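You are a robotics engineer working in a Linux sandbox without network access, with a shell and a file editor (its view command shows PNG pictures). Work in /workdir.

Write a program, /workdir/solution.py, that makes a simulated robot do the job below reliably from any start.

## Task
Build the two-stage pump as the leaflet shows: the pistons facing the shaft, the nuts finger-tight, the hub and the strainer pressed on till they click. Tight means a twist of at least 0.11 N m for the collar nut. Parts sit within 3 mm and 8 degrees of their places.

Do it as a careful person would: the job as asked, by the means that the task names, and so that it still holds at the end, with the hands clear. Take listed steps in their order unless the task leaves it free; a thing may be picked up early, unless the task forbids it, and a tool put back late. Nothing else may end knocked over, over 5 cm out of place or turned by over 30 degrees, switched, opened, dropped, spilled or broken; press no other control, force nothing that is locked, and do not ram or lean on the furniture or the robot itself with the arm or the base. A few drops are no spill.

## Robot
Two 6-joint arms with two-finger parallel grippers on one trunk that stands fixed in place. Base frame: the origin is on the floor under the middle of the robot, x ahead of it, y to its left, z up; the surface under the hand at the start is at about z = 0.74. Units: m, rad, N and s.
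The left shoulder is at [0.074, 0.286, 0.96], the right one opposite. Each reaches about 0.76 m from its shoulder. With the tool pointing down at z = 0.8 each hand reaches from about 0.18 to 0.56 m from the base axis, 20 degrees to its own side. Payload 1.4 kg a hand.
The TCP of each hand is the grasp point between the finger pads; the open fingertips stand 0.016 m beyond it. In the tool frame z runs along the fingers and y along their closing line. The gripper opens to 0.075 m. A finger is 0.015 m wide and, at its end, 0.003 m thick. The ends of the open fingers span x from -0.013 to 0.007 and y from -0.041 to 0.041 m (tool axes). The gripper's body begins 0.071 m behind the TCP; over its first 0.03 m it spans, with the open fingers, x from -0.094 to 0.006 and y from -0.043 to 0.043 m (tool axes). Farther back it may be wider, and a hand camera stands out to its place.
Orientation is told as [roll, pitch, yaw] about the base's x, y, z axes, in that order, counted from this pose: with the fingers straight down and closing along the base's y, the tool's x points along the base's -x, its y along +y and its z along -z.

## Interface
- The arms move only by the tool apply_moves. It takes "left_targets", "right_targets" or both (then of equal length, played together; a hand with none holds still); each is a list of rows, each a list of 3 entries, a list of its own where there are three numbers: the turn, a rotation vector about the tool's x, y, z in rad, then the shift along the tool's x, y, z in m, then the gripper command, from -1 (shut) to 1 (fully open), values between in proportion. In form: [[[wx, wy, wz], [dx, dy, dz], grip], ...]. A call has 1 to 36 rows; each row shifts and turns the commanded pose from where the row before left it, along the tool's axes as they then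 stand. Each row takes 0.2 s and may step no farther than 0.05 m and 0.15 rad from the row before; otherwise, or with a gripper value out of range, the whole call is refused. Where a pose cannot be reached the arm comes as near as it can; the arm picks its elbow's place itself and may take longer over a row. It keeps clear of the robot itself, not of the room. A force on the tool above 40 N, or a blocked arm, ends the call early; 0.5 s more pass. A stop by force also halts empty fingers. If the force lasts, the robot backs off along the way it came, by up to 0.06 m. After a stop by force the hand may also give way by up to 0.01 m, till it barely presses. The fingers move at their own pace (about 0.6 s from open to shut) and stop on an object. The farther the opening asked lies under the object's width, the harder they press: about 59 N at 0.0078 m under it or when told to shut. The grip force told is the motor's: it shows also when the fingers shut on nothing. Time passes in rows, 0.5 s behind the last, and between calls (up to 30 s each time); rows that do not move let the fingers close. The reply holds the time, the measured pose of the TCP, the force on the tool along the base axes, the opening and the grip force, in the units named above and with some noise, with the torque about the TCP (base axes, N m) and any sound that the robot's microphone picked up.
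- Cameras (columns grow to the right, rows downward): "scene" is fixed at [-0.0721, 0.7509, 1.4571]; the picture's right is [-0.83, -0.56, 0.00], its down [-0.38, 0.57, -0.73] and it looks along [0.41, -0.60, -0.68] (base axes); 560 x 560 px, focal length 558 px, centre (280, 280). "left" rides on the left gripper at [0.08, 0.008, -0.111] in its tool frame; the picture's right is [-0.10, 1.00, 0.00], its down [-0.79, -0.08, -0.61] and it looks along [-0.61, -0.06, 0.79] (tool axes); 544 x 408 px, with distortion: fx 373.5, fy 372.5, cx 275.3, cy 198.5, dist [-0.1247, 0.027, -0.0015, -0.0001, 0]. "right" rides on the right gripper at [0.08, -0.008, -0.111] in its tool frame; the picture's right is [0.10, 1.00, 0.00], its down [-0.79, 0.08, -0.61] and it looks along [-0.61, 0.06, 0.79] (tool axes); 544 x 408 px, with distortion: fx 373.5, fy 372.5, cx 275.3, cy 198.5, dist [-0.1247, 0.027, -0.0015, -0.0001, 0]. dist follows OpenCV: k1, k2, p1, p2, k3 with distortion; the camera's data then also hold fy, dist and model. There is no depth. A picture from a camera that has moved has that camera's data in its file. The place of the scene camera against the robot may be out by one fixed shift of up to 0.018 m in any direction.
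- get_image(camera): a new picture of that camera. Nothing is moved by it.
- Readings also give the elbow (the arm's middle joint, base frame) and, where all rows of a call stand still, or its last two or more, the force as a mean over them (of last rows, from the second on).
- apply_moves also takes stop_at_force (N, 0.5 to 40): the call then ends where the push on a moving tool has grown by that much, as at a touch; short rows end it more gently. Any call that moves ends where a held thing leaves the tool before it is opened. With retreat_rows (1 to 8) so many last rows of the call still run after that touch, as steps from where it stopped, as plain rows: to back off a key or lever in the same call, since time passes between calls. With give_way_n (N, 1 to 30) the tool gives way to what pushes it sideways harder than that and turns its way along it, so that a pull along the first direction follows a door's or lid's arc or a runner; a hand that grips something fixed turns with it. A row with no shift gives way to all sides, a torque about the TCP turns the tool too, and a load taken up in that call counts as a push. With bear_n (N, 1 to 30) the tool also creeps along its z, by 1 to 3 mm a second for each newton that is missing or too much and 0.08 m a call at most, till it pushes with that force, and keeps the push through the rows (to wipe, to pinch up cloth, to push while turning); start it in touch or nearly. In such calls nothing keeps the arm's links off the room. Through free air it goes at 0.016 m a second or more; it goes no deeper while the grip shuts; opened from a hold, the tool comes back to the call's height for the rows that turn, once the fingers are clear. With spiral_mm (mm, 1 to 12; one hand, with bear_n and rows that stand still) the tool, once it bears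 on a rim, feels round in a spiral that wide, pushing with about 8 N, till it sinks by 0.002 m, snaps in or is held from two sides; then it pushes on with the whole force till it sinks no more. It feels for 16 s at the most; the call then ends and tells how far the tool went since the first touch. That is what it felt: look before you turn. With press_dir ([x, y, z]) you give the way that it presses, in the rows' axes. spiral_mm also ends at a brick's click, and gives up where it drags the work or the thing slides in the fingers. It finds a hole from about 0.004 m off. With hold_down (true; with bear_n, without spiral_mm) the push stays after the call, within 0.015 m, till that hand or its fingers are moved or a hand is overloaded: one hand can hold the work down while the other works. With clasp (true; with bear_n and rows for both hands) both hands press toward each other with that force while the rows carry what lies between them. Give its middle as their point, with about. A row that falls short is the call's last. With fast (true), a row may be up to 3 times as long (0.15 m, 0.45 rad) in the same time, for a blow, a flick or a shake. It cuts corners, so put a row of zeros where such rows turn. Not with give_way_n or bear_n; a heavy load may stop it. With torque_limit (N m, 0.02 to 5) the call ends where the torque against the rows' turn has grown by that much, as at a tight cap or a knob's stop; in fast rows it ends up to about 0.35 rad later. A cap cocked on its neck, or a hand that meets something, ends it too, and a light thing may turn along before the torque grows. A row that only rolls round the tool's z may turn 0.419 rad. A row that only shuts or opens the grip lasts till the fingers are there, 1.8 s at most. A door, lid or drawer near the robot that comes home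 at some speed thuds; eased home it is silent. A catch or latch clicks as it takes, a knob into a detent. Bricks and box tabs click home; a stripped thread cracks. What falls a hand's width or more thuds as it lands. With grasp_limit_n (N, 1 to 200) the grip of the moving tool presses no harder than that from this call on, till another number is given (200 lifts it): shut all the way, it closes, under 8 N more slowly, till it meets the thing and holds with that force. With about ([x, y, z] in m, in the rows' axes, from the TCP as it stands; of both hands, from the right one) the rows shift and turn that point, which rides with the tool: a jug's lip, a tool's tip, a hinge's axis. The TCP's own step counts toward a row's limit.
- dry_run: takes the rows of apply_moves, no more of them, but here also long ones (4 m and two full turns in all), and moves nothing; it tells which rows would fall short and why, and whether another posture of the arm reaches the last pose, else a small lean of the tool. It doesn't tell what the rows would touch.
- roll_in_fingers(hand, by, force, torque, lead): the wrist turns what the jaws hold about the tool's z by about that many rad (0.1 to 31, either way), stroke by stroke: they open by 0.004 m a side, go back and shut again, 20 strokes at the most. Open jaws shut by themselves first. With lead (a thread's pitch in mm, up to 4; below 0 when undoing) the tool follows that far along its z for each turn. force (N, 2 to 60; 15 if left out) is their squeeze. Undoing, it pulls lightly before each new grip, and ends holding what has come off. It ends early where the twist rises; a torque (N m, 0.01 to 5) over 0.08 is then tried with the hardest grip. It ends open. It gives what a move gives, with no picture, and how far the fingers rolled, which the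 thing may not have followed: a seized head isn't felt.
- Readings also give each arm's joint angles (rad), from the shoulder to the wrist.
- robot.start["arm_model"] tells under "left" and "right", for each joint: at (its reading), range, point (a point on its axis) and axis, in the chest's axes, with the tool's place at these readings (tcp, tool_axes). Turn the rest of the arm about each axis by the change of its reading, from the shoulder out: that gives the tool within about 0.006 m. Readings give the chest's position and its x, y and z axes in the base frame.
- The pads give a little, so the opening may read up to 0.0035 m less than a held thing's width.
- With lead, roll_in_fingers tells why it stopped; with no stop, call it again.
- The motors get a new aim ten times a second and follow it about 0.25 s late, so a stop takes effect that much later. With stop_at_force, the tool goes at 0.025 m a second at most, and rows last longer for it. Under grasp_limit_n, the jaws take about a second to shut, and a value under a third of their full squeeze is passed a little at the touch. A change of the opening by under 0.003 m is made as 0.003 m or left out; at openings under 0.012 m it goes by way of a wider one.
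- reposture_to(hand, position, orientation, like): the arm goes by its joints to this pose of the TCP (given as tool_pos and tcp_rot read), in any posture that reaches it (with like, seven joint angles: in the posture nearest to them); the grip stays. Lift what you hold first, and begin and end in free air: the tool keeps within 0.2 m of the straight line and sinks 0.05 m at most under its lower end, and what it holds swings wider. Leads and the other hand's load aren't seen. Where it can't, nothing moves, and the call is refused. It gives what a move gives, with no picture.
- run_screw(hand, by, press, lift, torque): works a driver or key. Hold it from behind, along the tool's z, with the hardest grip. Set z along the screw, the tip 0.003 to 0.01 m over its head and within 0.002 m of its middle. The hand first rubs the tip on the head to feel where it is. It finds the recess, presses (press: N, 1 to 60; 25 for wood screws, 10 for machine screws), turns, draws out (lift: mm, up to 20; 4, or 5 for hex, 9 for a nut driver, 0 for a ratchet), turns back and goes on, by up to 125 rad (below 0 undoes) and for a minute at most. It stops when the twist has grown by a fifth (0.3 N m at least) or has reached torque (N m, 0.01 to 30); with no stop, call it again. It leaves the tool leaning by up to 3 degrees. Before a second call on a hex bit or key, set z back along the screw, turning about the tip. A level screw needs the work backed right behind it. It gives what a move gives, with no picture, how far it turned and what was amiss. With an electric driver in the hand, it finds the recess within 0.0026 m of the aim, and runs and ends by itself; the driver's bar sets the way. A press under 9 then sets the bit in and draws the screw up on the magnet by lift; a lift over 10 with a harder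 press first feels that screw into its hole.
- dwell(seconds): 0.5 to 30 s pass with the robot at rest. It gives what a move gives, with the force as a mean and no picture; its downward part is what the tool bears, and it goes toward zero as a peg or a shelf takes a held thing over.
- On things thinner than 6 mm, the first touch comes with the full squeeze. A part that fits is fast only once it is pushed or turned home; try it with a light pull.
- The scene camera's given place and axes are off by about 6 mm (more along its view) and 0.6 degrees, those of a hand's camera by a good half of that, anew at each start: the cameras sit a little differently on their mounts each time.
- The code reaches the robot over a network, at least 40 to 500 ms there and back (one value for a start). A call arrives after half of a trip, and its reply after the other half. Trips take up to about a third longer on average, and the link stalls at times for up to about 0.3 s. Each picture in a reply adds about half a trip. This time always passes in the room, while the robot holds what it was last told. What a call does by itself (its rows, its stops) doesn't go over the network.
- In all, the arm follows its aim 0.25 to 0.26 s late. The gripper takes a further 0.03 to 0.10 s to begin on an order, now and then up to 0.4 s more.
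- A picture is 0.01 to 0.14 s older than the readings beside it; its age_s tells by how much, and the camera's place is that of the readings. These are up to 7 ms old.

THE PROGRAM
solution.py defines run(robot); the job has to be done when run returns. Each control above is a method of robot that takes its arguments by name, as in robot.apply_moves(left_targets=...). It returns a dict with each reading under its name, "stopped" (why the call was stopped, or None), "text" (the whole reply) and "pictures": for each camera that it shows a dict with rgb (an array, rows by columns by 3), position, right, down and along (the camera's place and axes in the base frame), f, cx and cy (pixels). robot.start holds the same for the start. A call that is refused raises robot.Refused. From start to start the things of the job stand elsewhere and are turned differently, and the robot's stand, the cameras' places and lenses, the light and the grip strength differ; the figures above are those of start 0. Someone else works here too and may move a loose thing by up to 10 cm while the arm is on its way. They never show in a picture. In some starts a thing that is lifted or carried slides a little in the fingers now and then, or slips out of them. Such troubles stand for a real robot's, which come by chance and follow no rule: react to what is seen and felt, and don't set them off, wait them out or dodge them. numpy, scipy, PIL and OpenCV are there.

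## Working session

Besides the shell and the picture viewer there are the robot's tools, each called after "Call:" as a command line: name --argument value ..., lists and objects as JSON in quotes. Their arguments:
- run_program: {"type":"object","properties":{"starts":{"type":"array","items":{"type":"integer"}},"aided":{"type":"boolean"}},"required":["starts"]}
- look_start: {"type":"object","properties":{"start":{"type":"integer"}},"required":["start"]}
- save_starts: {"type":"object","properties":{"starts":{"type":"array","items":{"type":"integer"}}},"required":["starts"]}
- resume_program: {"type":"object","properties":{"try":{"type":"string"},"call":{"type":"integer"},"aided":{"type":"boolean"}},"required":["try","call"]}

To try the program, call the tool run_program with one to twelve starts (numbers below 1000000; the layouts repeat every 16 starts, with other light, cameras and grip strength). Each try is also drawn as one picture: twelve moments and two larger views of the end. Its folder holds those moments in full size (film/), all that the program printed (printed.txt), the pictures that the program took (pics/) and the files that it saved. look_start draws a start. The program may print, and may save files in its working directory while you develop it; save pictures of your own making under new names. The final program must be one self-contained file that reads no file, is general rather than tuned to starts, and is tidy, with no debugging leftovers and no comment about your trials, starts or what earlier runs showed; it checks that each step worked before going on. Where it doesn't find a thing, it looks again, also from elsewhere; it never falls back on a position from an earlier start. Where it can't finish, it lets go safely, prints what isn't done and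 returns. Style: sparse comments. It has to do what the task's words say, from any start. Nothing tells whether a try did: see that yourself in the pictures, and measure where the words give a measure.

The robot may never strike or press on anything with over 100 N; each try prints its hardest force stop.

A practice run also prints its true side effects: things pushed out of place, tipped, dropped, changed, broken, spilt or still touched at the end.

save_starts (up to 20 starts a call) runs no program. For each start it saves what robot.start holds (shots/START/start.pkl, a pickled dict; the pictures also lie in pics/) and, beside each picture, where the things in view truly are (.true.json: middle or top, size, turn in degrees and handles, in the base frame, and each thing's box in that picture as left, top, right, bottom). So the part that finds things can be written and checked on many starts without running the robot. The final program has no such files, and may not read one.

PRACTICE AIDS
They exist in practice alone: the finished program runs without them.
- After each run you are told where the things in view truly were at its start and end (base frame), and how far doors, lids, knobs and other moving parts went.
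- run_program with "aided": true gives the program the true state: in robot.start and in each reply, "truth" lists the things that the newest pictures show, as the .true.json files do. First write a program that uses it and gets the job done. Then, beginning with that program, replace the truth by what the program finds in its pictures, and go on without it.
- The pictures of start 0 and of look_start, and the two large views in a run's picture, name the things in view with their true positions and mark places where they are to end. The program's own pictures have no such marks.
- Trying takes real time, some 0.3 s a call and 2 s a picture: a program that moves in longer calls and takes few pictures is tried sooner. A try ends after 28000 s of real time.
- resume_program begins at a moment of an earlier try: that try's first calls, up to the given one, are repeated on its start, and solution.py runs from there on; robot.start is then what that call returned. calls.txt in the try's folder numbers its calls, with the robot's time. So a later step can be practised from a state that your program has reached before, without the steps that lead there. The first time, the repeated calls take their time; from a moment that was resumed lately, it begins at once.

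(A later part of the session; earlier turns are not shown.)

```bash
cd /workdir; cat src/25_parts.py src/30_chain.py; cat src/70_survey.py
```

```text
# ---------------------------------------------------------------- the parts and the hand (mm)

WARM, GREY = 8, 9
STUDS = [90 * DEG, 210 * DEG, 330 * DEG]
STUD_RING = 47


def rod(radius, z0, z1, chamfer, colour=None, **options):
    return [Prism(circle(radius), z0, z1 - chamfer, **options),
            Prism(circle(radius - chamfer), z1 - chamfer - 0.1, z1, colour, rims=(0, 1), sides=0)]


def gear():
    flank = [(10.5, 2.3), (15, 1.7), (17.6, 0.8)]
    tooth = [(radius, -width) for radius, width in flank] + flank[::-1]
    teeth = np.vstack([spun(tooth, k * math.pi / 5) for k in range(10)])
    return [Prism(circle(5.9), 0, 11, rims=(0.5, 0)), Prism(teeth, 9.7, 23.4, GREY, rims=(0.5, 1), sides=0.4)]


def ridge(angle, radii, levels):
    """A radial jaw or leg; each level is its height and its half widths at the two radii."""
    points = [(radius, side * width, z) for z, *widths in levels for radius, width in zip(radii, widths)
              for side in (1, -1)]
    return Wedge(np.array(points) @ rot(Z * angle).T)


def housing():
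    pieces = [Prism(box(-85, 85, -100, 100), 0, 10, GREY, rims=(0.4, 1)),
              Prism(box(-112, -80, -29.5, 29.5), 0, 10, GREY, rims=(0.4, 1)),
              Prism(around(circle(62), circle(19.2, (-87.6, 0))), 9, 45.8, GREY, rims=(0, 1)),
              hole(circle(7.2, (-88, 0)), 20, 45.8, rims=(0, 1))]
    for centre in ((0, 0), (0, -30)):
        pieces += [hole(circle(18.3, centre), 31.7, 45.8, rims=(0.5, 1)), hole(circle(6.4, centre), 15, 31.7, rims=(0, 1))]
    pieces += [Prism(circle(3.5, polar(STUD_RING, angle)), 30, 95.2) for angle in STUDS]
    for side in (1, -1):
        pieces += [Prism(circle(6.5, (74.1 * side, y)), 9, 12.6, rims=(0, 0.5), sides=0) for y in (89.1, -89.1)]
        pieces.append(Prism(box(-12.3, 12.3, *sorted([50 * side, 84 * side])), 9, 26.5, rims=(0, 1)))
    return pieces


def eccentric():
    return Prism(circle(9.6, (1.5, 0)), 35, 55.3)


def shaft():
    return gear() + [Prism(circle(11.3), 20, 41.6), eccentric(),
                     Prism(circle(7.45), 50, 87.6, GREY)] + rod(6, 80, 100, 1.5, GREY)


def port_plate():
    pieces = [Prism(circle(58), 0, 7, GREY, rims=(0.5, 1)), Prism(circle(18.4), 7, 17.6, WARM),
              hole(circle(11.8), 0, 17.6, rims=(0.5, 1)), hole(circle(6.45, (0, -30)), 0, 7, rims=(0.5, 1))]
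    for angle in STUDS:
        pieces += [hole(circle(4.45, polar(STUD_RING, angle)), 0, 7, rims=(0.5, 1)),
                   Prism(circle(1.7, polar(37, angle)), 7, 12.5, rims=(0.3, 0.3), sides=0.3)]
    return pieces


def plate_holes():
    return [Prism(circle(6.45, (0, -30)), 5, 7, rims=(0, 1), sides=0)] + [
        Prism(circle(4.45, polar(STUD_RING, angle)), 5, 7, rims=(0, 1), sides=0) for angle in STUDS]


def bearing(outer, seal, race, bore, height, colour):
    return [Prism(circle(outer), 0, height, GREY, rims=(0.5, 1)),
            Prism(circle(seal), height - 1, height, colour, rims=(0, 1), sides=0),
            Prism(circle(race), height - 1, height, rims=(0, 1), sides=0), hole(circle(bore), 0, height, rims=(0.3, 1))]


def piston():
    across = rot(Y * math.pi / 2)
    return [Prism(box(-15, 12, -12, 12), 0, 25.7, GREY),
            Prism(circle(6), -24.7, -14.5, pose=frame((0, 0, 17), across), rims=(1, 0.3)),
            Prism(hexagon(12), 11.5, 14.4, pose=frame((0, 0, 14.4), across), rims=(0.6, 1)),
            hole(circle(4.4), 0, 25.7), hole(circle(2.4, (-10, 0)), 0, 25.7)]


def carrier():
    ends = [polar(STUD_RING, angle) for angle in STUDS]
    return [Prism(around(*[circle(12.6, end) for end in ends]), 0, 7.4, WARM, rims=(0.7, 1)),
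            Prism(circle(21.4), 7.4, 19, WARM, rims=(0.5, 1)), hole(circle(17.85), 7.5, 19, rims=(0.4, 1)),
            hole(circle(10.5), 0, 7.5, rims=(1, 0.5))] + [hole(circle(4.45, end), 0, 7.4) for end in ends]


def nut():
    return [Prism(circle(9), 0, 1.6, WARM), Prism(hexagon(13.2, turn=30 * DEG), 1.6, 16, WARM, rims=(0.3, 1), sides=0.6),
            hole(circle(4.1), 0, 16)]


def hub():
    jaws = [ridge(k * 120 * DEG, (11, 19.7), [(12.5, 3.5, 6), (22.5, 3.5, 6), (25, 1.9, 3.4)]) for k in range(3)]
    return [Prism(circle(20), 0, 13, GREY, rims=(0.6, 1)), hole(circle(6.2), 0, 13)] + jaws


def spider():
    levels = [(0, 1, 2.1), (1.8, 1.9, 3.3), (9.2, 1.9, 3.3), (11, 1, 2.1)]
    return [Prism(circle(10.3), 0, 10.3, WARM, rims=(0.5, 1))] + [
        ridge((30 + k * 60) * DEG, (9.3, 20), levels) for k in range(6)]


def strainer():
    return [Prism(circle(7), 0, 15, GREY), Prism(circle(18), 13.2, 16.1), Prism(circle(17.1), 16, 50, GREY),
            Prism(circle(18), 49.3, 52, GREY)]


def gear_board():
    corners = [circle(8, (x, y)) for x in (-97, 97) for y in (-27, 27)]
    return [Prism(around(*corners), 0, 20, GREY, rims=(0.5, 1))] + [hole(circle(6.3, (x, 0)), 0, 20, rims=(0, 1))
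                                                                    for x in (-70, 0, 70)]


def finger(side):
    """A finger, with y counted from its inner face."""
    def level(z, front, back, inner, outer, outer_back):
        return [(front, side * inner, z), (front, side * outer, z), (back, side * inner, z), (back, side * outer_back, z)]

    knee = level(-11.9, 6.1, -29, 0.8, 7.65, 3.8)
    return [Wedge(level(14.5, 6.2, -5.6, 0, 2.9, 2.9) + knee), Wedge(knee + level(-50, 7.4, -62.9, 4.05, 22, 7))]
# ---------------------------------------------------------------- kinematics

DOWN = np.diag([-1.0, 1.0, -1.0])
JOINTS = [0, 1, 3, 4, 5, 6]


def read_pose(reply, side):
    return frame(reply[side + "_tool_pos"], Rotation.from_euler("xyz", reply[side + "_tcp_rot"]).as_matrix() @ DOWN)


def gaps(goals, poses):
    """Shifts and turns, in the outer axes, that take each pose to its goal."""
    turns = goals[:, :3, :3] @ poses[:, :3, :3].transpose(0, 2, 1)
    return np.c_[goals[:, :3, 3] - poses[:, :3, 3], Rotation.from_matrix(turns).as_rotvec()]


class Chain:
    """An arm's joints, and how the true tool lies off its readings (joint offsets, sag, base and tool)."""
    PRIOR = np.r_[[0.05] * 6, [0.04] * 4, [0.015, 0.015, 0.008], [0.02] * 3, [0.003] * 3, [0.015] * 3]

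    def __init__(self, start, side):
        model = start["arm_model"][side]
        chest = frame(start["chest position"], Rotation.from_matrix(np.array(start["chest axes"]).T).as_matrix())
        self.at, self.range = np.array(model["at"])[JOINTS], np.array(model["range"])[JOINTS]
        self.points = carry(chest, np.array(model["point"])[JOINTS])
        self.axes = unit(np.array(model["axis"])[JOINTS]) @ chest[:3, :3].T
        self.home = chest @ frame(model["tcp"], Rotation.from_matrix(np.array(model["tool_axes"]).T).as_matrix())
        self.screws = np.zeros((6, 4, 4))
        for screw, axis, point in zip(self.screws, self.axes, self.points):
            screw[:3, :3], screw[:3, 3] = np.cross(axis, -np.eye(3)), np.cross(point, axis)
        self.shoulder = np.r_[self.points[0, :2], self.points[1, 2]]
        self.range[2, 0] = 0.45
        self.sightings = []
        self.adopt(np.zeros(len(self.PRIOR)))

    def adopt(self, errors):
        self.errors = errors
        self.base = frame(self.shoulder) @ twist(errors[10:16]) @ frame(-self.shoulder)
        self.tool = twist(errors[16:])

    def nominal(self, joints):
        """Tool poses, Jacobians and the joints' places for rows of joint angles."""
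        pose, axes, points = np.broadcast_to(np.eye(4), (len(joints), 4, 4)), [], []
        for k, screw in enumerate(self.screws):
            axes.append(pose[:, :3, :3] @ self.axes[k])
            points.append(pose[:, :3, :3] @ self.points[k] + pose[:, :3, 3])
            angle = (joints[:, k] - self.at[k])[:, None, None]
            pose = pose @ (np.eye(4) + np.sin(angle) * screw + (1 - np.cos(angle)) * (screw @ screw))
        pose, axes, points = pose @ self.home, np.stack(axes, 1), np.stack(points, 1)
        jacobian = np.concatenate([np.cross(axes, pose[:, None, :3, 3] - points), axes], 2).transpose(0, 2, 1)
        return pose, jacobian, points

    def _bend(self, jacobian):
        return self.errors[:6] + np.pad(self.errors[6:10] * jacobian[:, 2, 1:5], ((0, 0), (1, 1)))

    def warp(self, joints):
        """The frames that turn tool readings at these joint angles into true poses."""
        pose, jacobian, _ = self.nominal(joints)
        return self.base @ self.nominal(joints + self._bend(jacobian))[0] @ np.linalg.inv(pose)

    def true(self, reading, joints):
        return self.warp(joints[None])[0] @ reading @ self.tool

    def reading(self, pose, joints):
        return inv(self.warp(joints[None])[0]) @ pose @ inv(self.tool)

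    def solve(self, poses, near=None):
        """Joint angles for true tool poses, and how far (rad) each stays from the limits; below 0 if out of reach."""
        goals = inv(self.base) @ np.array(poses).reshape(-1, 4, 4) @ inv(self.tool)
        if near is None:
            away = goals[:, :2, 3] - 0.08 * goals[:, :2, 2] + 0.043 * -goals[:, :2, 0] - self.shoulder[:2]
            heading = np.arctan2(away[:, 1], away[:, 0])
            spin = wrap(np.arctan2(-goals[:, 0, 1], goals[:, 1, 1]) - heading)
            joints = np.tile([0, 0.7, 1.3, 0.9, 1.57, 0], (len(goals), 1))
            joints[:, 0], joints[:, 5] = heading * self.axes[0, 2], spin * np.sign(self.axes[5, 2])
        else:
            joints = np.broadcast_to(near, (len(goals), 6)) + self.errors[:6]
        for _ in range(14):
            pose, jacobian, _ = self.nominal(joints)
            gap, across = gaps(goals, pose), jacobian.transpose(0, 2, 1)
            if np.abs(gap).max(initial=0) < 1e-5:
                break
            step = np.linalg.solve(across @ jacobian + 2e-5 * np.eye(6), across @ gap[..., None])[..., 0]
            joints = joints + step / np.maximum(1, np.abs(step).max(1, keepdims=True) / 0.45)
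        joints = joints - self._bend(jacobian)
        room = np.minimum(joints - self.range[:, 0], self.range[:, 1] - joints).min(1) - 0.1
        return joints, np.where(np.abs(gap).max(1) < 3e-4, room, -1.0)

    def learn(self, joints, reading, pose, info):
        """Adds a true tool pose seen in a picture and fits the errors anew."""
        cover = np.linalg.inv(info + np.diag([50.0] * 3 + [10.0] * 3) ** 2) + np.diag([4e-4] * 3 + [2e-3] * 3) ** 2
        self.sightings.append((joints, reading, pose, np.linalg.cholesky(np.linalg.inv(cover)).T))
        self._refit()

    def rebase(self, move):
        self.sightings = [(joints, reading, move @ pose, scale) for joints, reading, pose, scale in self.sightings]
        self.errors[10:16] = untwist(frame(-self.shoulder) @ move @ self.base @ frame(self.shoulder))
        self._refit()

    def _refit(self):
        joints, readings, poses, scales = (np.array(column) for column in zip(*self.sightings))

        def misses(errors):
            self.adopt(errors)
            return np.einsum("ijk,ik->ij", scales, gaps(poses, self.warp(joints) @ readings @ self.tool))

        errors = self.errors
        for _ in range(3):
            miss = misses(errors)
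            weight = np.repeat(1 / (1 + (miss ** 2).sum(1) / 25), 6)
            slope = np.array([(miss - misses(errors + 1e-5 * axis)).ravel() * 1e5 for axis in np.eye(len(errors))])
            normal = (slope * weight) @ slope.T + np.diag(self.PRIOR ** -2)
            errors = errors + np.linalg.solve(normal, (slope * weight) @ miss.ravel() - errors / self.PRIOR ** 2)
        self.adopt(errors)
# ---------------------------------------------------------------- looking around

def heading_of(arm, point):
    away = np.asarray(point)[:2] - arm.chain.shoulder[:2]
    return math.atan2(away[1], away[0])


def gaze(arm, point, height, rotation):
    """The tool pose at that height from which the camera sees the point beside the fingertips."""
    ray, eye = rotation @ [-0.42, 0, 0.91], rotation @ arm.mount[:3, 3]
    return frame(point - ray * (point[2] - height - eye[2]) / ray[2] - eye, rotation)


def leaning(heading, yaw, outward, sideways=0.0):
    return rot(Z * heading) @ rot([sideways, -outward, 0]) @ rot(Z * yaw) @ DOWN


def scan_for_pump(view):
    """Likely poses of the pump housing, the best first."""
    offsets = np.mgrid[-0.16:0.16:0.004, -0.2:0.2:0.004].reshape(2, -1).T
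    found, layers = [], view.layers()
    for yaw in np.arange(-20, 21, 5) * DEG:
        pose = flat(0.45, 0.04, TABLE, yaw)
        _, points, _, normals, _ = (column[::4] for column in view.edges(HOUSING, pose))
        pixels = view.pixels(points + np.pad(offsets, ((0, 0), (0, 1)))[:, None])
        cell = np.clip(np.round(pixels), 0, np.array(view.rgb.shape[1::-1]) - 1).astype(int)
        score = (layers[layer_of(normals), cell[..., 1], cell[..., 0]] * view.shows(pixels)).mean(1)
        for _ in range(3):
            k = score.argmax()
            found.append((score[k], shifted(pose, np.r_[offsets[k], 0])))
            score[norm(offsets - offsets[k]) < 0.015] = -1
    return [pose for _, pose in sorted(found, key=lambda pair: -pair[0])[:10]]


class Survey:
    """Finds the pump, measures both arms against it, and finds the parts."""

    def __init__(self, arms, scene):
        self.arms, self.scene, self.views, self.round = arms, scene, [], 0
        self.blanket = Relief([slab(0.1, 0.7, -0.7, 0.7, 0.86), slab(0.66, 0.9, -0.7, 0.7, 0.95),
                               slab(0.71, 0.9, -0.7, 0.7, 1.05)], scene.ground)

    def park(self, arm, relief):
        heading = math.copysign(55 * DEG, arm.chain.shoulder[1])
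        pose = frame(np.r_[arm.chain.shoulder[:2] + polar(0.27, heading), 0.96], leaning(heading, 0, 0.1))
        if norm(arm.pose[:3, 3] - pose[:3, 3]) > 0.03:
            arm.travel(pose, relief)

    def make_way(self, arm, relief):
        for other in self.arms:
            if other is not arm:
                self.park(other, relief)

    def measure_camera(self, arm):
        views = [arm.look()]
        for width in (0.04, 0.015):
            arm.open(width)
            views.append(arm.look())
        quality = arm.find_mount(views)
        note("mount", arm.side, quality, untwist(inv(arm.told_mount) @ arm.mount) * 1e3)  #dbg
        arm.open(0)
        arm.sight = arm.look()

    def first_sight(self, arm, view):
        """Fits the pump while the arm's errors are still unknown."""
        fits = []
        for pose in scan_for_pump(view):
            about = pose @ frame(Z * 0.03)
            fit = best_fit([(view, HOUSING, pose, ())], about, sizes(20, 4), (12, 8, 5, 3, 2), scatter(sizes(4, 3), 4), 0.55)
            fits.append((fit.quality, fit.move @ pose))
            if fit.quality > 0.55:
                break
        quality, pose = max(fits, key=lambda pair: pair[0])
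        note("first sight", arm.side, quality, untwist(pose))  #dbg
        if quality < 0.47:
            return False
        if self.scene.pump is None:
            self.scene.pump = flat(*pose[:2, 3], TABLE, yaw_of(pose))
        fit = Fit([(view, HOUSING, pose, ())], frame(view.tool[:3, 3]), sizes(10, 3), (3, 2))
        arm.chain.learn(view.joints, view.reading, self.scene.pump @ inv(fit.move @ pose) @ view.tool, fit.info)
        return True

    def measure_arm(self, arm):
        rounds = [(0, 0.96, 0.15, 0), (-45, 0.89, 0.45, 0.1), (-90, 0.95, 0.1, -0.12), (-50, 0.9, -0.1, 0.12),
                  (-5, 0.89, 0.4, -0.12), (40, 0.97, 0.35, 0.15), (90, 0.9, 0.2, -0.05), (35, 0.9, 0.0, -0.12)]
        for yaw, height, outward, sideways in rounds:
            centre = np.r_[(0.45, 0.04) if self.scene.pump is None else self.scene.pump[:2, 3], 0.78]
            poses = np.array([gaze(arm, centre, height, leaning(heading_of(arm, centre), yaw * DEG, outward + more, sideways))
                              for more in np.arange(0, 0.5, 0.05)])
            able = np.flatnonzero(arm.chain.solve(poses)[1] > 0.05)
            if len(able) == 0:
                continue
            try:
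                arm.travel(poses[able[0]], self.blanket)
            except Trouble:
                continue
            view = arm.look()
            self.views.append(view)
            if not arm.chain.sightings:
                self.first_sight(arm, view)
                continue
            fit = best_fit([(view, HOUSING, self.scene.pump, ())], frame(view.tool[:3, 3]), sizes(10, 2),
                           (12, 8, 5, 3, 2), scatter(sizes(3, 1), 8), 0.55)
            note("pump", arm.side, fit.quality, fit.state * 1e3)  #dbg
            if fit.quality > 0.45:
                arm.adjust(view, fit)
        if len(arm.chain.sightings) < 4:
            raise Failure("the pump housing can't be found")

    def centre_on_robot(self):
        """Moves the pump in the model to where it leaves the shoulders at their given places."""
        given = np.array([arm.chain.shoulder for arm in self.arms])
        found = np.array([carry(arm.chain.base, arm.chain.shoulder) for arm in self.arms])
        turn = wrap(math.atan2(*np.diff(given, axis=0)[0, 1::-1]) - math.atan2(*np.diff(found, axis=0)[0, 1::-1]))
        move = flat(*given.mean(0)[:2], 0, turn) @ flat(*-found.mean(0)[:2])
        self.scene.pump = move @ self.scene.pump
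        for arm in self.arms:
            arm.chain.rebase(move)
            arm.offset = np.eye(4)

    def worth(self, view, spots):
        """How well a view shows each of the spots."""
        rays = view.pose[:3, 3] - spots
        seen = view.shows(view.pixels(spots + 0.02 * np.array([X, Y, -X, -Y, 2 * Z])[:, None])).all(0)
        seen &= view.clear(spots, [(HOUSING, self.scene.pump)])
        return seen * np.minimum(1, (0.31 / norm(rays)) ** 2 * unit(rays)[:, 2] / 0.8) * (norm(rays) < 0.4)

    def viewpoints(self, spots, need):
        """Arms and tool poses that show each of the spots as well as it needs."""
        options, worth = [], []
        for arm in self.arms:
            poses = np.array([frame(np.r_[arm.chain.shoulder[:2] + polar(radius, heading), 0.91],
                                    leaning(heading, yaw * DEG, outward))
                              for heading in (np.arange(-90, 91, 15) + 6 * self.round % 15) * DEG
                              for radius in (0.2, 0.27, 0.34, 0.41, 0.48)
                              for yaw in np.arange(-80, 81, 40) + 17 * self.round % 40 - 17 for outward in (-0.25, 0, 0.25)])
            view = copy.copy(arm.sight)
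            for pose in poses[(self.blanket.rise(poses, hand_cloud(0), MARGIN) < -0.01) & (strain(arm, poses) < 0.9)]:
                view.pose = pose @ arm.mount
                options.append((arm, pose))
                worth.append(self.worth(view, spots))
        worth, chosen = np.array(worth), []
        while (gain := np.minimum(worth, need).sum(1)).max() > 0.012 * len(spots):
            chosen.append(options[gain.argmax()])
            need = np.maximum(need - worth[gain.argmax()], 0)
            worth[gain.argmax()] = 0
        note("views", len(chosen), need.mean(), (need > 0.3).mean())  #dbg
        return sorted(chosen, key=lambda option: -heading_of(option[0], option[1][:, 3]) * option[0].chain.shoulder[1])

    def locate(self, arm, view, shift=3, turn=1):
        """Corrects the tool's pose by the pump, if the view shows enough of it."""
        scene = self.scene
        marks = [(HOUSING, scene.pump)] + [part.solid for kind in (PLATE, CARRIER) for part in scene.fitted(kind)]
        if not view.shows(view.pixels(carry(scene.pump, HOUSING.points[::20]))).mean() > 0.15:
            return False
        others = self.nearby(arm, view)
        sights = [(view, shape, pose, [other for other in others if other[1] is not pose]) for shape, pose in marks]
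        sigma = sizes(shift, turn)
        fit = best_fit(sights, frame(view.tool[:3, 3]), sigma, (9, 4, 2), scatter(sigma * 0.6, 4), 0.5)
        note("  pump", fit.quality, fit.count, fit.state * 1e3, fit.spread * 1e3)  #dbg
        found = fit.quality > 0.42 and fit.weakest > 0.25 and fit.count > 60
        if found:
            arm.adjust(view, fit)
        show(view, "pump", sights)  #dbg
        return found

    def nearby(self, arm, view, without=()):
        """The solids that may hide something in this arm's view."""
        held = [(arm.load.kind.shape, view.tool @ arm.hold)] if arm.load and arm.load not in without else []
        return held + [solid for solid in self.scene.solids([arm.load, *without])
                       if norm(solid[1][:2, 3] - view.tool[:2, 3]) < 0.16 + solid[0].radius]

    def tour(self, spots, need, done):
        """Looks over the spots till `done()` says that it is enough."""
        chosen = self.viewpoints(spots, need)
        self.round += 1
        for arm in sorted(self.arms, key=lambda arm: -sum(owner is arm for owner, _ in chosen)):
            for pose in (pose for owner, pose in chosen if owner is arm and not done()):
                try:
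                    self.make_way(arm, self.blanket)
                    arm.travel(pose, self.blanket)
                except Trouble as trouble:
                    note(trouble)  #dbg
                    continue
                view = arm.look()
                self.locate(arm, view)
                take_stock(view, self.scene)
                show(view, "stock", [(view, *part.solid, ()) for part in self.scene.loose()])  #dbg
        return done()

    def spots(self, centre=(0.44, 0.03), span=(0.24, 0.53)):
        grid = np.mgrid[-span[0]:span[0]:0.025, -span[1]:span[1]:0.025].reshape(2, -1).T + centre
        grid = grid[[self.scene.in_reach(spot) for spot in grid]]
        return np.c_[grid, self.scene.floor.heights[self.scene.floor.cells(grid)] + 0.012]

    def find_parts(self):
        scene, spots = self.scene, self.spots()
        need = np.full(len(spots), 0.75)
        while self.views:
            view = self.views.pop()
            view.arm.place(view)
            if len(self.views) % 2 and self.locate(view.arm, view):
                take_stock(view, scene)
                need = np.maximum(need - self.worth(view, spots) * 0.7, 0)
        for _ in range(3):
            if self.tour(spots, need, lambda: not scene.missing()):
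                break
            note("missing", [kind.name for kind in scene.missing()])  #dbg
            need = np.full(len(spots), 0.9)
        corners = carry(scene.pump, HOUSING.hull)[:, :2]
        scene.patch = ConvexHull(np.vstack([corners] + [part.middle[:2] for part in scene.parts])).equations

    def search(self, kind, place):
        """Looks for a part that has gone: first around its last place, then everywhere."""
        def done():
            return kind not in self.scene.missing()

        for spots in (self.spots(place[:2], (0.13, 0.13)), self.spots(), self.spots()):
            if done() or self.tour(spots, np.full(len(spots), 1.3), done):
                return
        if not self.scene.loose(kind):
            raise Failure(f"no {kind.name} can be found")

    def calibrate(self):
        for arm in self.arms:
            self.park(arm, self.blanket)
            self.measure_camera(arm)
        for arm in self.arms:
            self.make_way(arm, self.blanket)
            self.measure_arm(arm)
        for _ in range(3):
            self.centre_on_robot()
        self.scene.sort_out()
        note("pump at", untwist(self.scene.pump), [arm.chain.errors * 1e3 for arm in self.arms])  #dbg
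```

```bash
cd /workdir; cat src/10_shape.py src/20_view.py
```

```text
# ---------------------------------------------------------------- solid models (drawn in mm)

def circle(radius, at=(0, 0)):
    return polar(radius, np.arange(48) * math.pi / 24) + at


def box(x0, x1, y0, y1):
    return np.array([[x0, y0], [x1, y0], [x1, y1], [x0, y1]], float)


def hexagon(across, at=(0, 0), turn=0.0):
    return polar(across / math.sqrt(3), turn + np.arange(6) * math.pi / 3) + at


def around(*outlines):
    points = np.vstack(outlines)
    return points[ConvexHull(points).vertices]


def spun(outline, angle):
    return np.asarray(outline, float) @ rot(Z * angle)[:2, :2].T


class Prism:
    def __init__(self, outline, z0, z1, colour=None, cut=False, pose=None, rims=(1, 1), sides=1):
        self.outline, self.z0, self.z1 = np.asarray(outline, float), z0, z1
        self.colour, self.cut, self.rims, self.sides = colour, cut, rims, sides
        self.pose = np.eye(4) if pose is None else pose
        self.origin = self.outline.min(0) - 1
        self.mask = np.zeros(tuple((np.ptp(self.outline, axis=0) * 5 + 11).astype(int))[::-1], np.uint8)
        cv2.fillPoly(self.mask, [np.round((self.outline - self.origin) * 80).astype(np.int32)], 1, shift=4)

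    def corners(self):
        return carry(self.pose, np.vstack([np.c_[self.outline, np.full(len(self.outline), z)]
                                           for z in (self.z0, self.z1)]))

    def holds(self, points):
        local = carry(inv(self.pose), points)
        cell = np.clip(np.round((local[:, :2] - self.origin) * 5), 0, np.array(self.mask.shape[::-1]) - 1).astype(int)
        return (self.mask[cell[:, 1], cell[:, 0]] > 0) & (local[:, 2] > self.z0) & (local[:, 2] < self.z1)

    def edges(self, step):
        """Rows of point, tangent, two face normals, weight and the smoothness of the side there."""
        ring = np.c_[self.outline, np.zeros(len(self.outline))]
        legs = np.roll(ring, -1, 0) - ring
        out = np.cross(unit(legs), Z)
        stations = np.r_[0, np.cumsum(norm(legs))]
        count = max(16, int(stations[-1] / step))
        along = (np.arange(count) + 0.5) * stations[-1] / count
        leg = np.searchsorted(stations, along) - 1
        points = ring[leg] + unit(legs)[leg] * (along - stations[leg])[:, None]
        rows = []
        for z, up, weight in zip((self.z0, self.z1), (-Z, Z), self.rims):
            rows.append(np.c_[points + Z * z, unit(legs)[leg], out[leg], np.tile(np.r_[up, weight, 0], (count, 1))])
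        before = np.roll(out, 1, 0)
        smooth = (before * out).sum(1) > 0.9
        levels = max(1, int((self.z1 - self.z0) / step))
        for z in self.z0 + (np.arange(levels) + 0.5) * (self.z1 - self.z0) / levels:
            rows.append(np.c_[ring + Z * z, np.tile(Z, (len(ring), 1)), before, out,
                              np.full(len(ring), self.sides), smooth])
        rows = np.vstack(rows)
        rows[:, :3] = carry(self.pose, rows[:, :3])
        rows[:, 3:12] = (rows[:, 3:12].reshape(-1, 3) @ self.pose[:3, :3].T).reshape(-1, 9)
        return rows

    def faces(self, step):
        """Rows of point and normal on both ends and, if the prism is round, on its side."""
        low, high = self.outline.min(0), self.outline.max(0)
        grid = np.mgrid[low[0]:high[0]:step, low[1]:high[1]:step].reshape(2, -1).T + step / 3
        grid = grid[np.all([self.holds(carry(self.pose, np.c_[grid + side, np.full(len(grid), self.z1 - 0.05)]))
                            for side in polar(0.8, np.arange(4) * math.pi / 2)], 0)]
        rows = [np.c_[grid, np.tile(np.r_[z, up], (len(grid), 1))] for z, up in ((self.z0, -Z), (self.z1, Z))]
        if len(self.outline) == 48:
            ring = self.outline[::2]
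            rows += [np.c_[ring, np.full(24, z), unit(ring - ring.mean(0)), np.zeros(24)]
                     for z in np.arange(self.z0 + step, self.z1 - step / 2, step)]
        rows = np.vstack(rows)
        return np.c_[carry(self.pose, rows[:, :3]), rows[:, 3:] @ self.pose[:3, :3].T]


class Wedge:
    """The convex hull of some points."""
    colour, cut = None, False

    def __init__(self, points, weight=1):
        self.hull, self.weight = ConvexHull(np.array(points, float)), weight

    def corners(self):
        return self.hull.points

    def holds(self, points):
        return (points @ self.hull.equations[:, :3].T + self.hull.equations[:, 3] < 0).all(1)

    def edges(self, step):
        rows, normals = [], self.hull.equations[:, :3]
        for face, others in enumerate(self.hull.neighbors):
            for k, other in enumerate(others):
                if other > face and normals[face] @ normals[other] < 0.94:
                    a, b = self.hull.points[np.delete(self.hull.simplices[face], k)]
                    count = int(norm(b - a) / step) + 1
                    rows += [np.r_[a + (b - a) * (i + 0.5) / count, unit(b - a), normals[face], normals[other],
                                   self.weight, 0] for i in range(count)]
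        return np.array(rows)


def hole(outline, z0, z1, **options):
    return Prism(outline, z0, z1, cut=True, **options)


class Shape:
    """A solid made of pieces added and cut in turn, with the edges and colours that a camera sees of it."""

    def __init__(self, pieces, step=1.5, cell=0.6):
        self.pieces, self.cell = pieces, cell * MM
        corners = np.vstack([piece.corners() for piece in pieces if not piece.cut])
        self.low, self.high = corners.min(0) * MM, corners.max(0) * MM
        self.middle, self.radius = (self.low + self.high) / 2, norm(self.high - self.low) / 2
        hull = ConvexHull(corners * MM)
        self.hull, self.bounds = hull.points[hull.vertices], np.unique(hull.equations.round(5), axis=0)
        self.voxels = self._voxels(cell)
        self._edges(step)
        self._colours(step)

    def _piece_at(self, points):
        which = np.full(len(points), -1)
        for index, piece in enumerate(self.pieces):
            which[piece.holds(points)] = -1 if piece.cut else index
        return which

    def _voxels(self, cell):
        size = np.ceil((self.high - self.low) / self.cell).astype(int) + 2
        voxels = np.zeros(size, bool)
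        for piece in self.pieces:
            span = (piece.corners() * MM - self.low) / self.cell + 1
            first, last = np.maximum(span.min(0).astype(int), 1), np.minimum(span.max(0).astype(int) + 1, size - 1)
            part = tuple(slice(a, b) for a, b in zip(first, last))
            centres = (np.mgrid[part].reshape(3, -1).T - 0.5) * cell + self.low / MM
            voxels[part][piece.holds(centres).reshape(last - first)] = not piece.cut
        return voxels

    def _edges(self, step):
        rows = np.vstack([piece.edges(step) for piece in self.pieces])
        rows = rows[rows[:, 12] > 0]
        smooth = rows[:, 13] > 0
        first = unit(rows[:, 6:9] + rows[:, 9:12])
        second = np.cross(rows[:, 3:6], first)
        sides = np.array([first, second, -first, -second])
        filled = np.array([self._piece_at(rows[:, :3] + 0.45 * side) for side in sides])
        paint = np.array([str(piece.colour) for piece in self.pieces] + ["air"])[filled]
        count = (filled >= 0).sum(0)
        two_tone = (count == 2) & np.array([len(set(column)) > 2 for column in paint.T])
        keep = np.where(smooth, (filled[0] >= 0) != (filled[2] >= 0), (count % 2 == 1) | two_tone)
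        rows, away = rows[keep], unit(((filled < 0)[..., None] * sides).sum(0))[keep]
        self.points, self.tangents, self.weights = rows[:, :3] * MM, rows[:, 3:6], rows[:, 12]
        self.normals, self.smooth = rows[:, 6:12].reshape(-1, 2, 3), smooth[keep]
        self.away = np.where(self.smooth[:, None], first[keep] * np.where(filled[0, keep] < 0, 1, -1)[:, None], away)

    def _colours(self, step):
        spots = [np.zeros((0, 8))]
        for index, piece in enumerate(self.pieces):
            if piece.colour:
                rows = piece.faces(1.6 * step)
                inner = np.all([self._piece_at(rows[:, :3] - rows[:, 3:] * (0.2 + np.abs(rows[:, 3:] @ side) * 0.8)[:, None]
                                               + 0.8 * side) == index for side in (X, Y, -X, -Y)], 0)
                rows = rows[inner & (self._piece_at(rows[:, :3] + 0.3 * rows[:, 3:]) < 0)]
                spots.append(np.c_[rows, np.tile([index, piece.colour], (len(rows), 1))])
        spots = np.vstack(spots)
        self.spots, self.spot_normals = spots[:, :3] * MM, spots[:, 3:6]
        self.patches, self.colours = spots[:, 6:].astype(int).T

    def true_colours(self, eye, up):
        """Indices of the spots that are seen from the eye and don't mirror the ground."""
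        rays = unit(eye - self.spots)
        facing = (rays * self.spot_normals).sum(1)
        index = np.flatnonzero((facing > 0.25) & ((2 * facing[:, None] * self.spot_normals - rays) @ up > 0.1))
        return index[~self.hides(self.spots[index] + self.spot_normals[index] * 2 * self.cell, eye)]

    def skin(self, step):
        """Points all over the surface, about `step` mm apart."""
        cells = np.argwhere(self.voxels & ~binary_erosion(self.voxels))
        points = np.vstack([self.points, (cells - 0.5) * self.cell + self.low])
        boxes = ((points - self.low) / (step * MM)).astype(int) @ [1, 1000, 1000000]
        return points[np.unique(boxes, return_index=True)[1]]

    def holds(self, points):
        cell = np.clip((points - self.low) / self.cell + 1, 0, np.array(self.voxels.shape) - 1).astype(np.int32)
        return self.voxels[cell[..., 0], cell[..., 1], cell[..., 2]]

    def envelops(self, points):
        return (points @ self.bounds[:, :3].T + self.bounds[:, 3] < -MM).all(1)

    def hides(self, points, eye):
        rays = eye - points
        rays = np.where(np.abs(rays) < 1e-9, 1e-9, rays)
        near, far = (self.low - points) / rays, (self.high - points) / rays
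        enter, leave = np.maximum(np.minimum(near, far).max(1), 0), np.minimum(np.maximum(near, far).min(1), 1)
        hit = enter < leave
        if hit.any():
            count = int(min(70, ((leave - enter) * norm(rays))[hit].max() / self.cell / 1.5)) + 2
            steps = enter[hit, None] + (leave - enter)[hit, None] * np.linspace(0, 1, count) ** 1.3
            hit[hit] = self.holds(points[hit, None] + rays[hit, None] * steps[..., None]).any(1)
        return hit

    def outline(self, eye):
        """Indices of the edge samples that can be seen from the eye."""
        facing = np.einsum("ijk,ik->ij", self.normals, eye - self.points)
        index = np.flatnonzero(~self.smooth | (facing[:, 0] * facing[:, 1] < 0))
        return index[~self.hides(self.points[index] + self.away[index] * self.cell * 1.2, eye)]


# ---------------------------------------------------------------- pictures and model fitting

class View:
    """A picture with the pose of its camera; `blocked` marks the pixels that show the fingers."""

    def __init__(self, picture):
        self.rgb = picture["rgb"][:290]
        axes = np.array([picture["right"], picture["down"], picture["along"]], float).T
        self.told = frame(picture["position"], Rotation.from_matrix(axes).as_matrix())
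        self.pose = self.told
        self.focal = np.array([picture["f"], picture.get("fy", picture["f"])])
        self.centre = np.array([picture["cx"], picture["cy"]])
        self.dist = np.array(picture.get("dist", np.zeros(5)), float)
        self.blocked = np.zeros(self.rgb.shape[:2], bool)
        self._slopes = self._tints = None

    def shrunk(self, scale):
        small = copy.copy(self)
        small.rgb = cv2.resize(self.rgb, None, fx=scale, fy=scale, interpolation=cv2.INTER_AREA)
        small.blocked = cv2.resize(self.blocked.astype(np.uint8), small.rgb.shape[1::-1]) > 0
        small.focal, small.centre = self.focal * scale, (self.centre + 0.5) * scale - 0.5
        small._slopes = small._tints = None
        return small

    @property
    def slopes(self):
        if self._slopes is None:
            tone = cv2.GaussianBlur(np.sqrt(self.rgb.astype(np.float32) + 10) * 16, (0, 0), 0.6)
            self._slopes = [cv2.Scharr(tone, cv2.CV_32F, *order, scale=1 / 32) for order in ((1, 0), (0, 1))]
        return self._slopes

    @property
    def tints(self):
        """How WARM and how GREY each pixel is; the green mat is neither."""
        if self._tints is None:
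            red, green, blue = np.moveaxis(cv2.GaussianBlur(self.rgb.astype(np.float32), (0, 0), 0.7), 2, 0)
            total = red + green + blue + 40
            warm = np.clip(((red - blue) / total - 0.06) / 0.07, 0, 1)
            mat = np.clip(((green - red) / total - 0.02) / 0.05, 0, 1)
            self._tints = np.array([warm, 1 - np.maximum(warm, mat)])
        return self._tints

    def layers(self):
        """How much of an edge lies near each pixel, for eight directions of its normal; then WARM and GREY."""
        gx, gy = self.slopes
        xx, xy, yy = (cv2.transform(product, np.full((1, 3), 1 / 3)) for product in (gx * gx, gx * gy, gy * gy))
        edges = []
        for cos, sin in polar(1.0, np.arange(8) * math.pi / 8).tolist():
            across = xx * cos ** 2 + xy * (2 * cos * sin) + yy * sin ** 2
            edge = cv2.dilate((across / (xx + yy + 1e-6)) ** 3 * across / (across + 36), np.ones((3, 3)))
            edges.append(cv2.GaussianBlur(edge, (0, 0), 0.9))
        return np.concatenate([np.array(edges) - 0.5 * np.roll(edges, 4, 0), self.tints]) * ~self.blocked

    def pixels(self, points):
        local = (points - self.pose[:3, 3]) @ self.pose[:3, :3]
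        x, y = np.moveaxis(np.clip(local[..., :2] / np.maximum(local[..., 2:], 1e-3), -1.3, 1.3), -1, 0)
        k1, k2, p1, p2, k3 = self.dist
        r2 = x * x + y * y
        gain = 1 + r2 * (k1 + r2 * (k2 + r2 * k3))
        return np.stack([x * gain + 2 * p1 * x * y + p2 * (r2 + 2 * x * x),
                         y * gain + p1 * (r2 + 2 * y * y) + 2 * p2 * x * y], -1) * self.focal + self.centre

    def on_level(self, pixels, height):
        matrix = np.array([[self.focal[0], 0, self.centre[0]], [0, self.focal[1], self.centre[1]], [0, 0, 1]])
        plain = cv2.undistortPoints(np.array(pixels, float).reshape(-1, 1, 2), matrix, self.dist)[:, 0]
        rays = np.c_[plain, np.ones(len(plain))] @ self.pose[:3, :3].T
        return self.pose[:3, 3] + rays * ((height - self.pose[2, 3]) / np.minimum(rays[:, 2], -1e-3))[:, None]

    def normals(self, points, tangents):
        """The pixels of edge samples, their normals in the picture and their lengths in pixels to the metre."""
        pixels = self.pixels(points)
        along = (self.pixels(points + tangents * 1e-4) - pixels) * 1e4
        return pixels, unit(along)[..., ::-1] * [1, -1], norm(along)

    def shows(self, pixels, margin=3):
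        size = np.array(self.rgb.shape[1::-1])
        cell = np.clip(np.round(pixels), 0, size - 1).astype(int)
        return ((pixels > margin) & (pixels < size - 1 - margin)).all(-1) & ~self.blocked[cell[..., 1], cell[..., 0]]

    def clear(self, points, others):
        """Which of the points are in the picture and hidden by none of the (shape, pose) pairs."""
        seen = self.shows(self.pixels(points))
        for shape, pose in others:
            if seen.any():
                back = inv(pose)
                seen[seen] = ~shape.hides(carry(back, points[seen]), carry(back, self.pose[:3, 3]))
        return seen

    def edges(self, shape, pose, others=()):
        """Visible edge samples of a shape: their indices, places, pixels, normals in the picture and weights."""
        index = shape.outline(carry(inv(pose), self.pose[:3, 3]))
        index = index[self.clear(carry(pose, shape.points[index] + shape.away[index] * 1.3 * MM), others)]
        points = carry(pose, shape.points[index])
        pixels, normals, length = self.normals(points, shape.tangents[index] @ pose[:3, :3].T)
        length = np.minimum(length * norm(points - self.pose[:3, 3]) / self.focal[0], 1)
        return index, points, pixels, normals, shape.weights[index] * length

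    def crossings(self, pixels, normals, reach):
        """Offsets and strengths of the picture's edges that lie across each normal."""
        offsets = np.arange(-reach - 0.5, reach + 0.6, 0.5)
        grid = (pixels[:, None] + normals[:, None] * offsets[:, None]).astype(np.float32)
        gx, gy = (cv2.remap(slope, grid, None, cv2.INTER_LINEAR) for slope in self.slopes)
        across = ((gx * normals[:, :1, None] + gy * normals[:, 1:, None]) ** 2).mean(2)
        power = np.sqrt(across)
        left, middle, right = power[:, :-2], power[:, 1:-1], power[:, 2:]
        aligned = (across / ((gx ** 2 + gy ** 2).mean(2) + 1e-6))[:, 1:-1] ** 2
        strength = (middle > left) & (middle >= right) & self.shows(grid[:, 1:-1], 1)
        strength = strength * aligned * middle ** 2 / (middle ** 2 + 5.0 ** 2)
        return offsets[1:-1] + 0.25 * (left - right) / np.minimum(left - 2 * middle + right, -1e-6), strength


class Fit:
    """The pose at which some shapes lie on the edges of the pictures.

    Each sight is (view, shape, pose, others). All poses are moved alike: by `move`, a twist in the frame `about`
    whose expected size is `sigma`.
    """

    def __init__(self, sights, about, sigma, reaches=(6, 3, 2), start=None):
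        sigma = np.maximum(sigma, 1e-7)
        prior = np.diag(sigma ** -2.0)
        state = np.zeros(6) if start is None else np.array(start, float)
        self.quality, self.weakest, self.count, self.info = 0.0, 0.0, 0.0, np.zeros((6, 6))
        for reach in reaches:
            rows = [row for row in (self._rows(sight, about, state, reach) for sight in sights) if row]
            if not rows:
                break
            jacobian, offsets, strength, weight, normals = (np.concatenate(column) for column in zip(*rows))
            step = np.zeros(6)
            for blur in np.geomspace(reach * 0.55, max(0.6, reach * 0.2), 7):
                pull = strength * np.exp(-0.5 * ((offsets - (jacobian @ step)[:, None]) / blur) ** 2)
                total = pull.sum(1)
                aim = (pull * offsets).sum(1) / (total + 1e-9)
                trust = weight * total / (total + 0.25) / (1.5 + blur) ** 2
                self.info = jacobian.T @ (jacobian * trust[:, None])
                step = np.linalg.solve(self.info + prior, jacobian.T @ (trust * aim) - prior @ state)
            state = state + step
            match = (strength * np.exp(-0.5 * (offsets - (jacobian @ step)[:, None]) ** 2 / 0.9 ** 2)).max(1)
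            self.count = weight.sum()
            self.quality = (weight * match).sum() / (self.count + 5)
            shares = weight * (polar(1.0, np.arange(6) * math.pi / 6) @ normals.T) ** 4
            self.weakest = (shares @ match / (shares.sum(1) + 2)).min()
        self.state = state
        self.spread = np.sqrt(np.diag(np.linalg.inv(self.info + prior)))
        self.move = about @ twist(state) @ inv(about)

    @staticmethod
    def _rows(sight, about, state, reach):
        view, shape, pose, others = sight
        moved = about @ twist(state)
        move = moved @ inv(about)
        _, points, pixels, normals, weight = view.edges(shape, move @ pose, others)
        if len(points) == 0:
            return None
        axes = about[:3, :3].T
        nudges = [np.broadcast_to(axis, points.shape) for axis in axes]
        nudges += [np.cross(axis, points - moved[:3, 3]) for axis in axes]
        jacobian = np.stack([((view.pixels(points + 1e-5 * nudge) - pixels) * normals).sum(1) * 1e5
                             for nudge in nudges], 1)
        return (jacobian, *view.crossings(pixels, normals, reach), weight, normals)


def layer_of(normals):
    return np.round(np.arctan2(normals[..., 1], normals[..., 0]) * 8 / math.pi).astype(int) % 8


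def best_fit(sights, about, sigma, reaches, starts, enough=1.0):
    best = None
    for start in starts:
        fit = Fit(sights, about, sigma, reaches, start)
        if best is None or fit.quality > best.quality:
            best = fit
        if best.quality > enough:
            break
    return best


def scatter(sigma, count):
    return np.vstack([np.zeros(6), np.random.default_rng(0).normal(0, sigma, (count - 1, 6))])


def sizes(shift, turn):
    return np.r_[np.broadcast_to(shift, 3) * MM, np.broadcast_to(turn, 3) * DEG]
```

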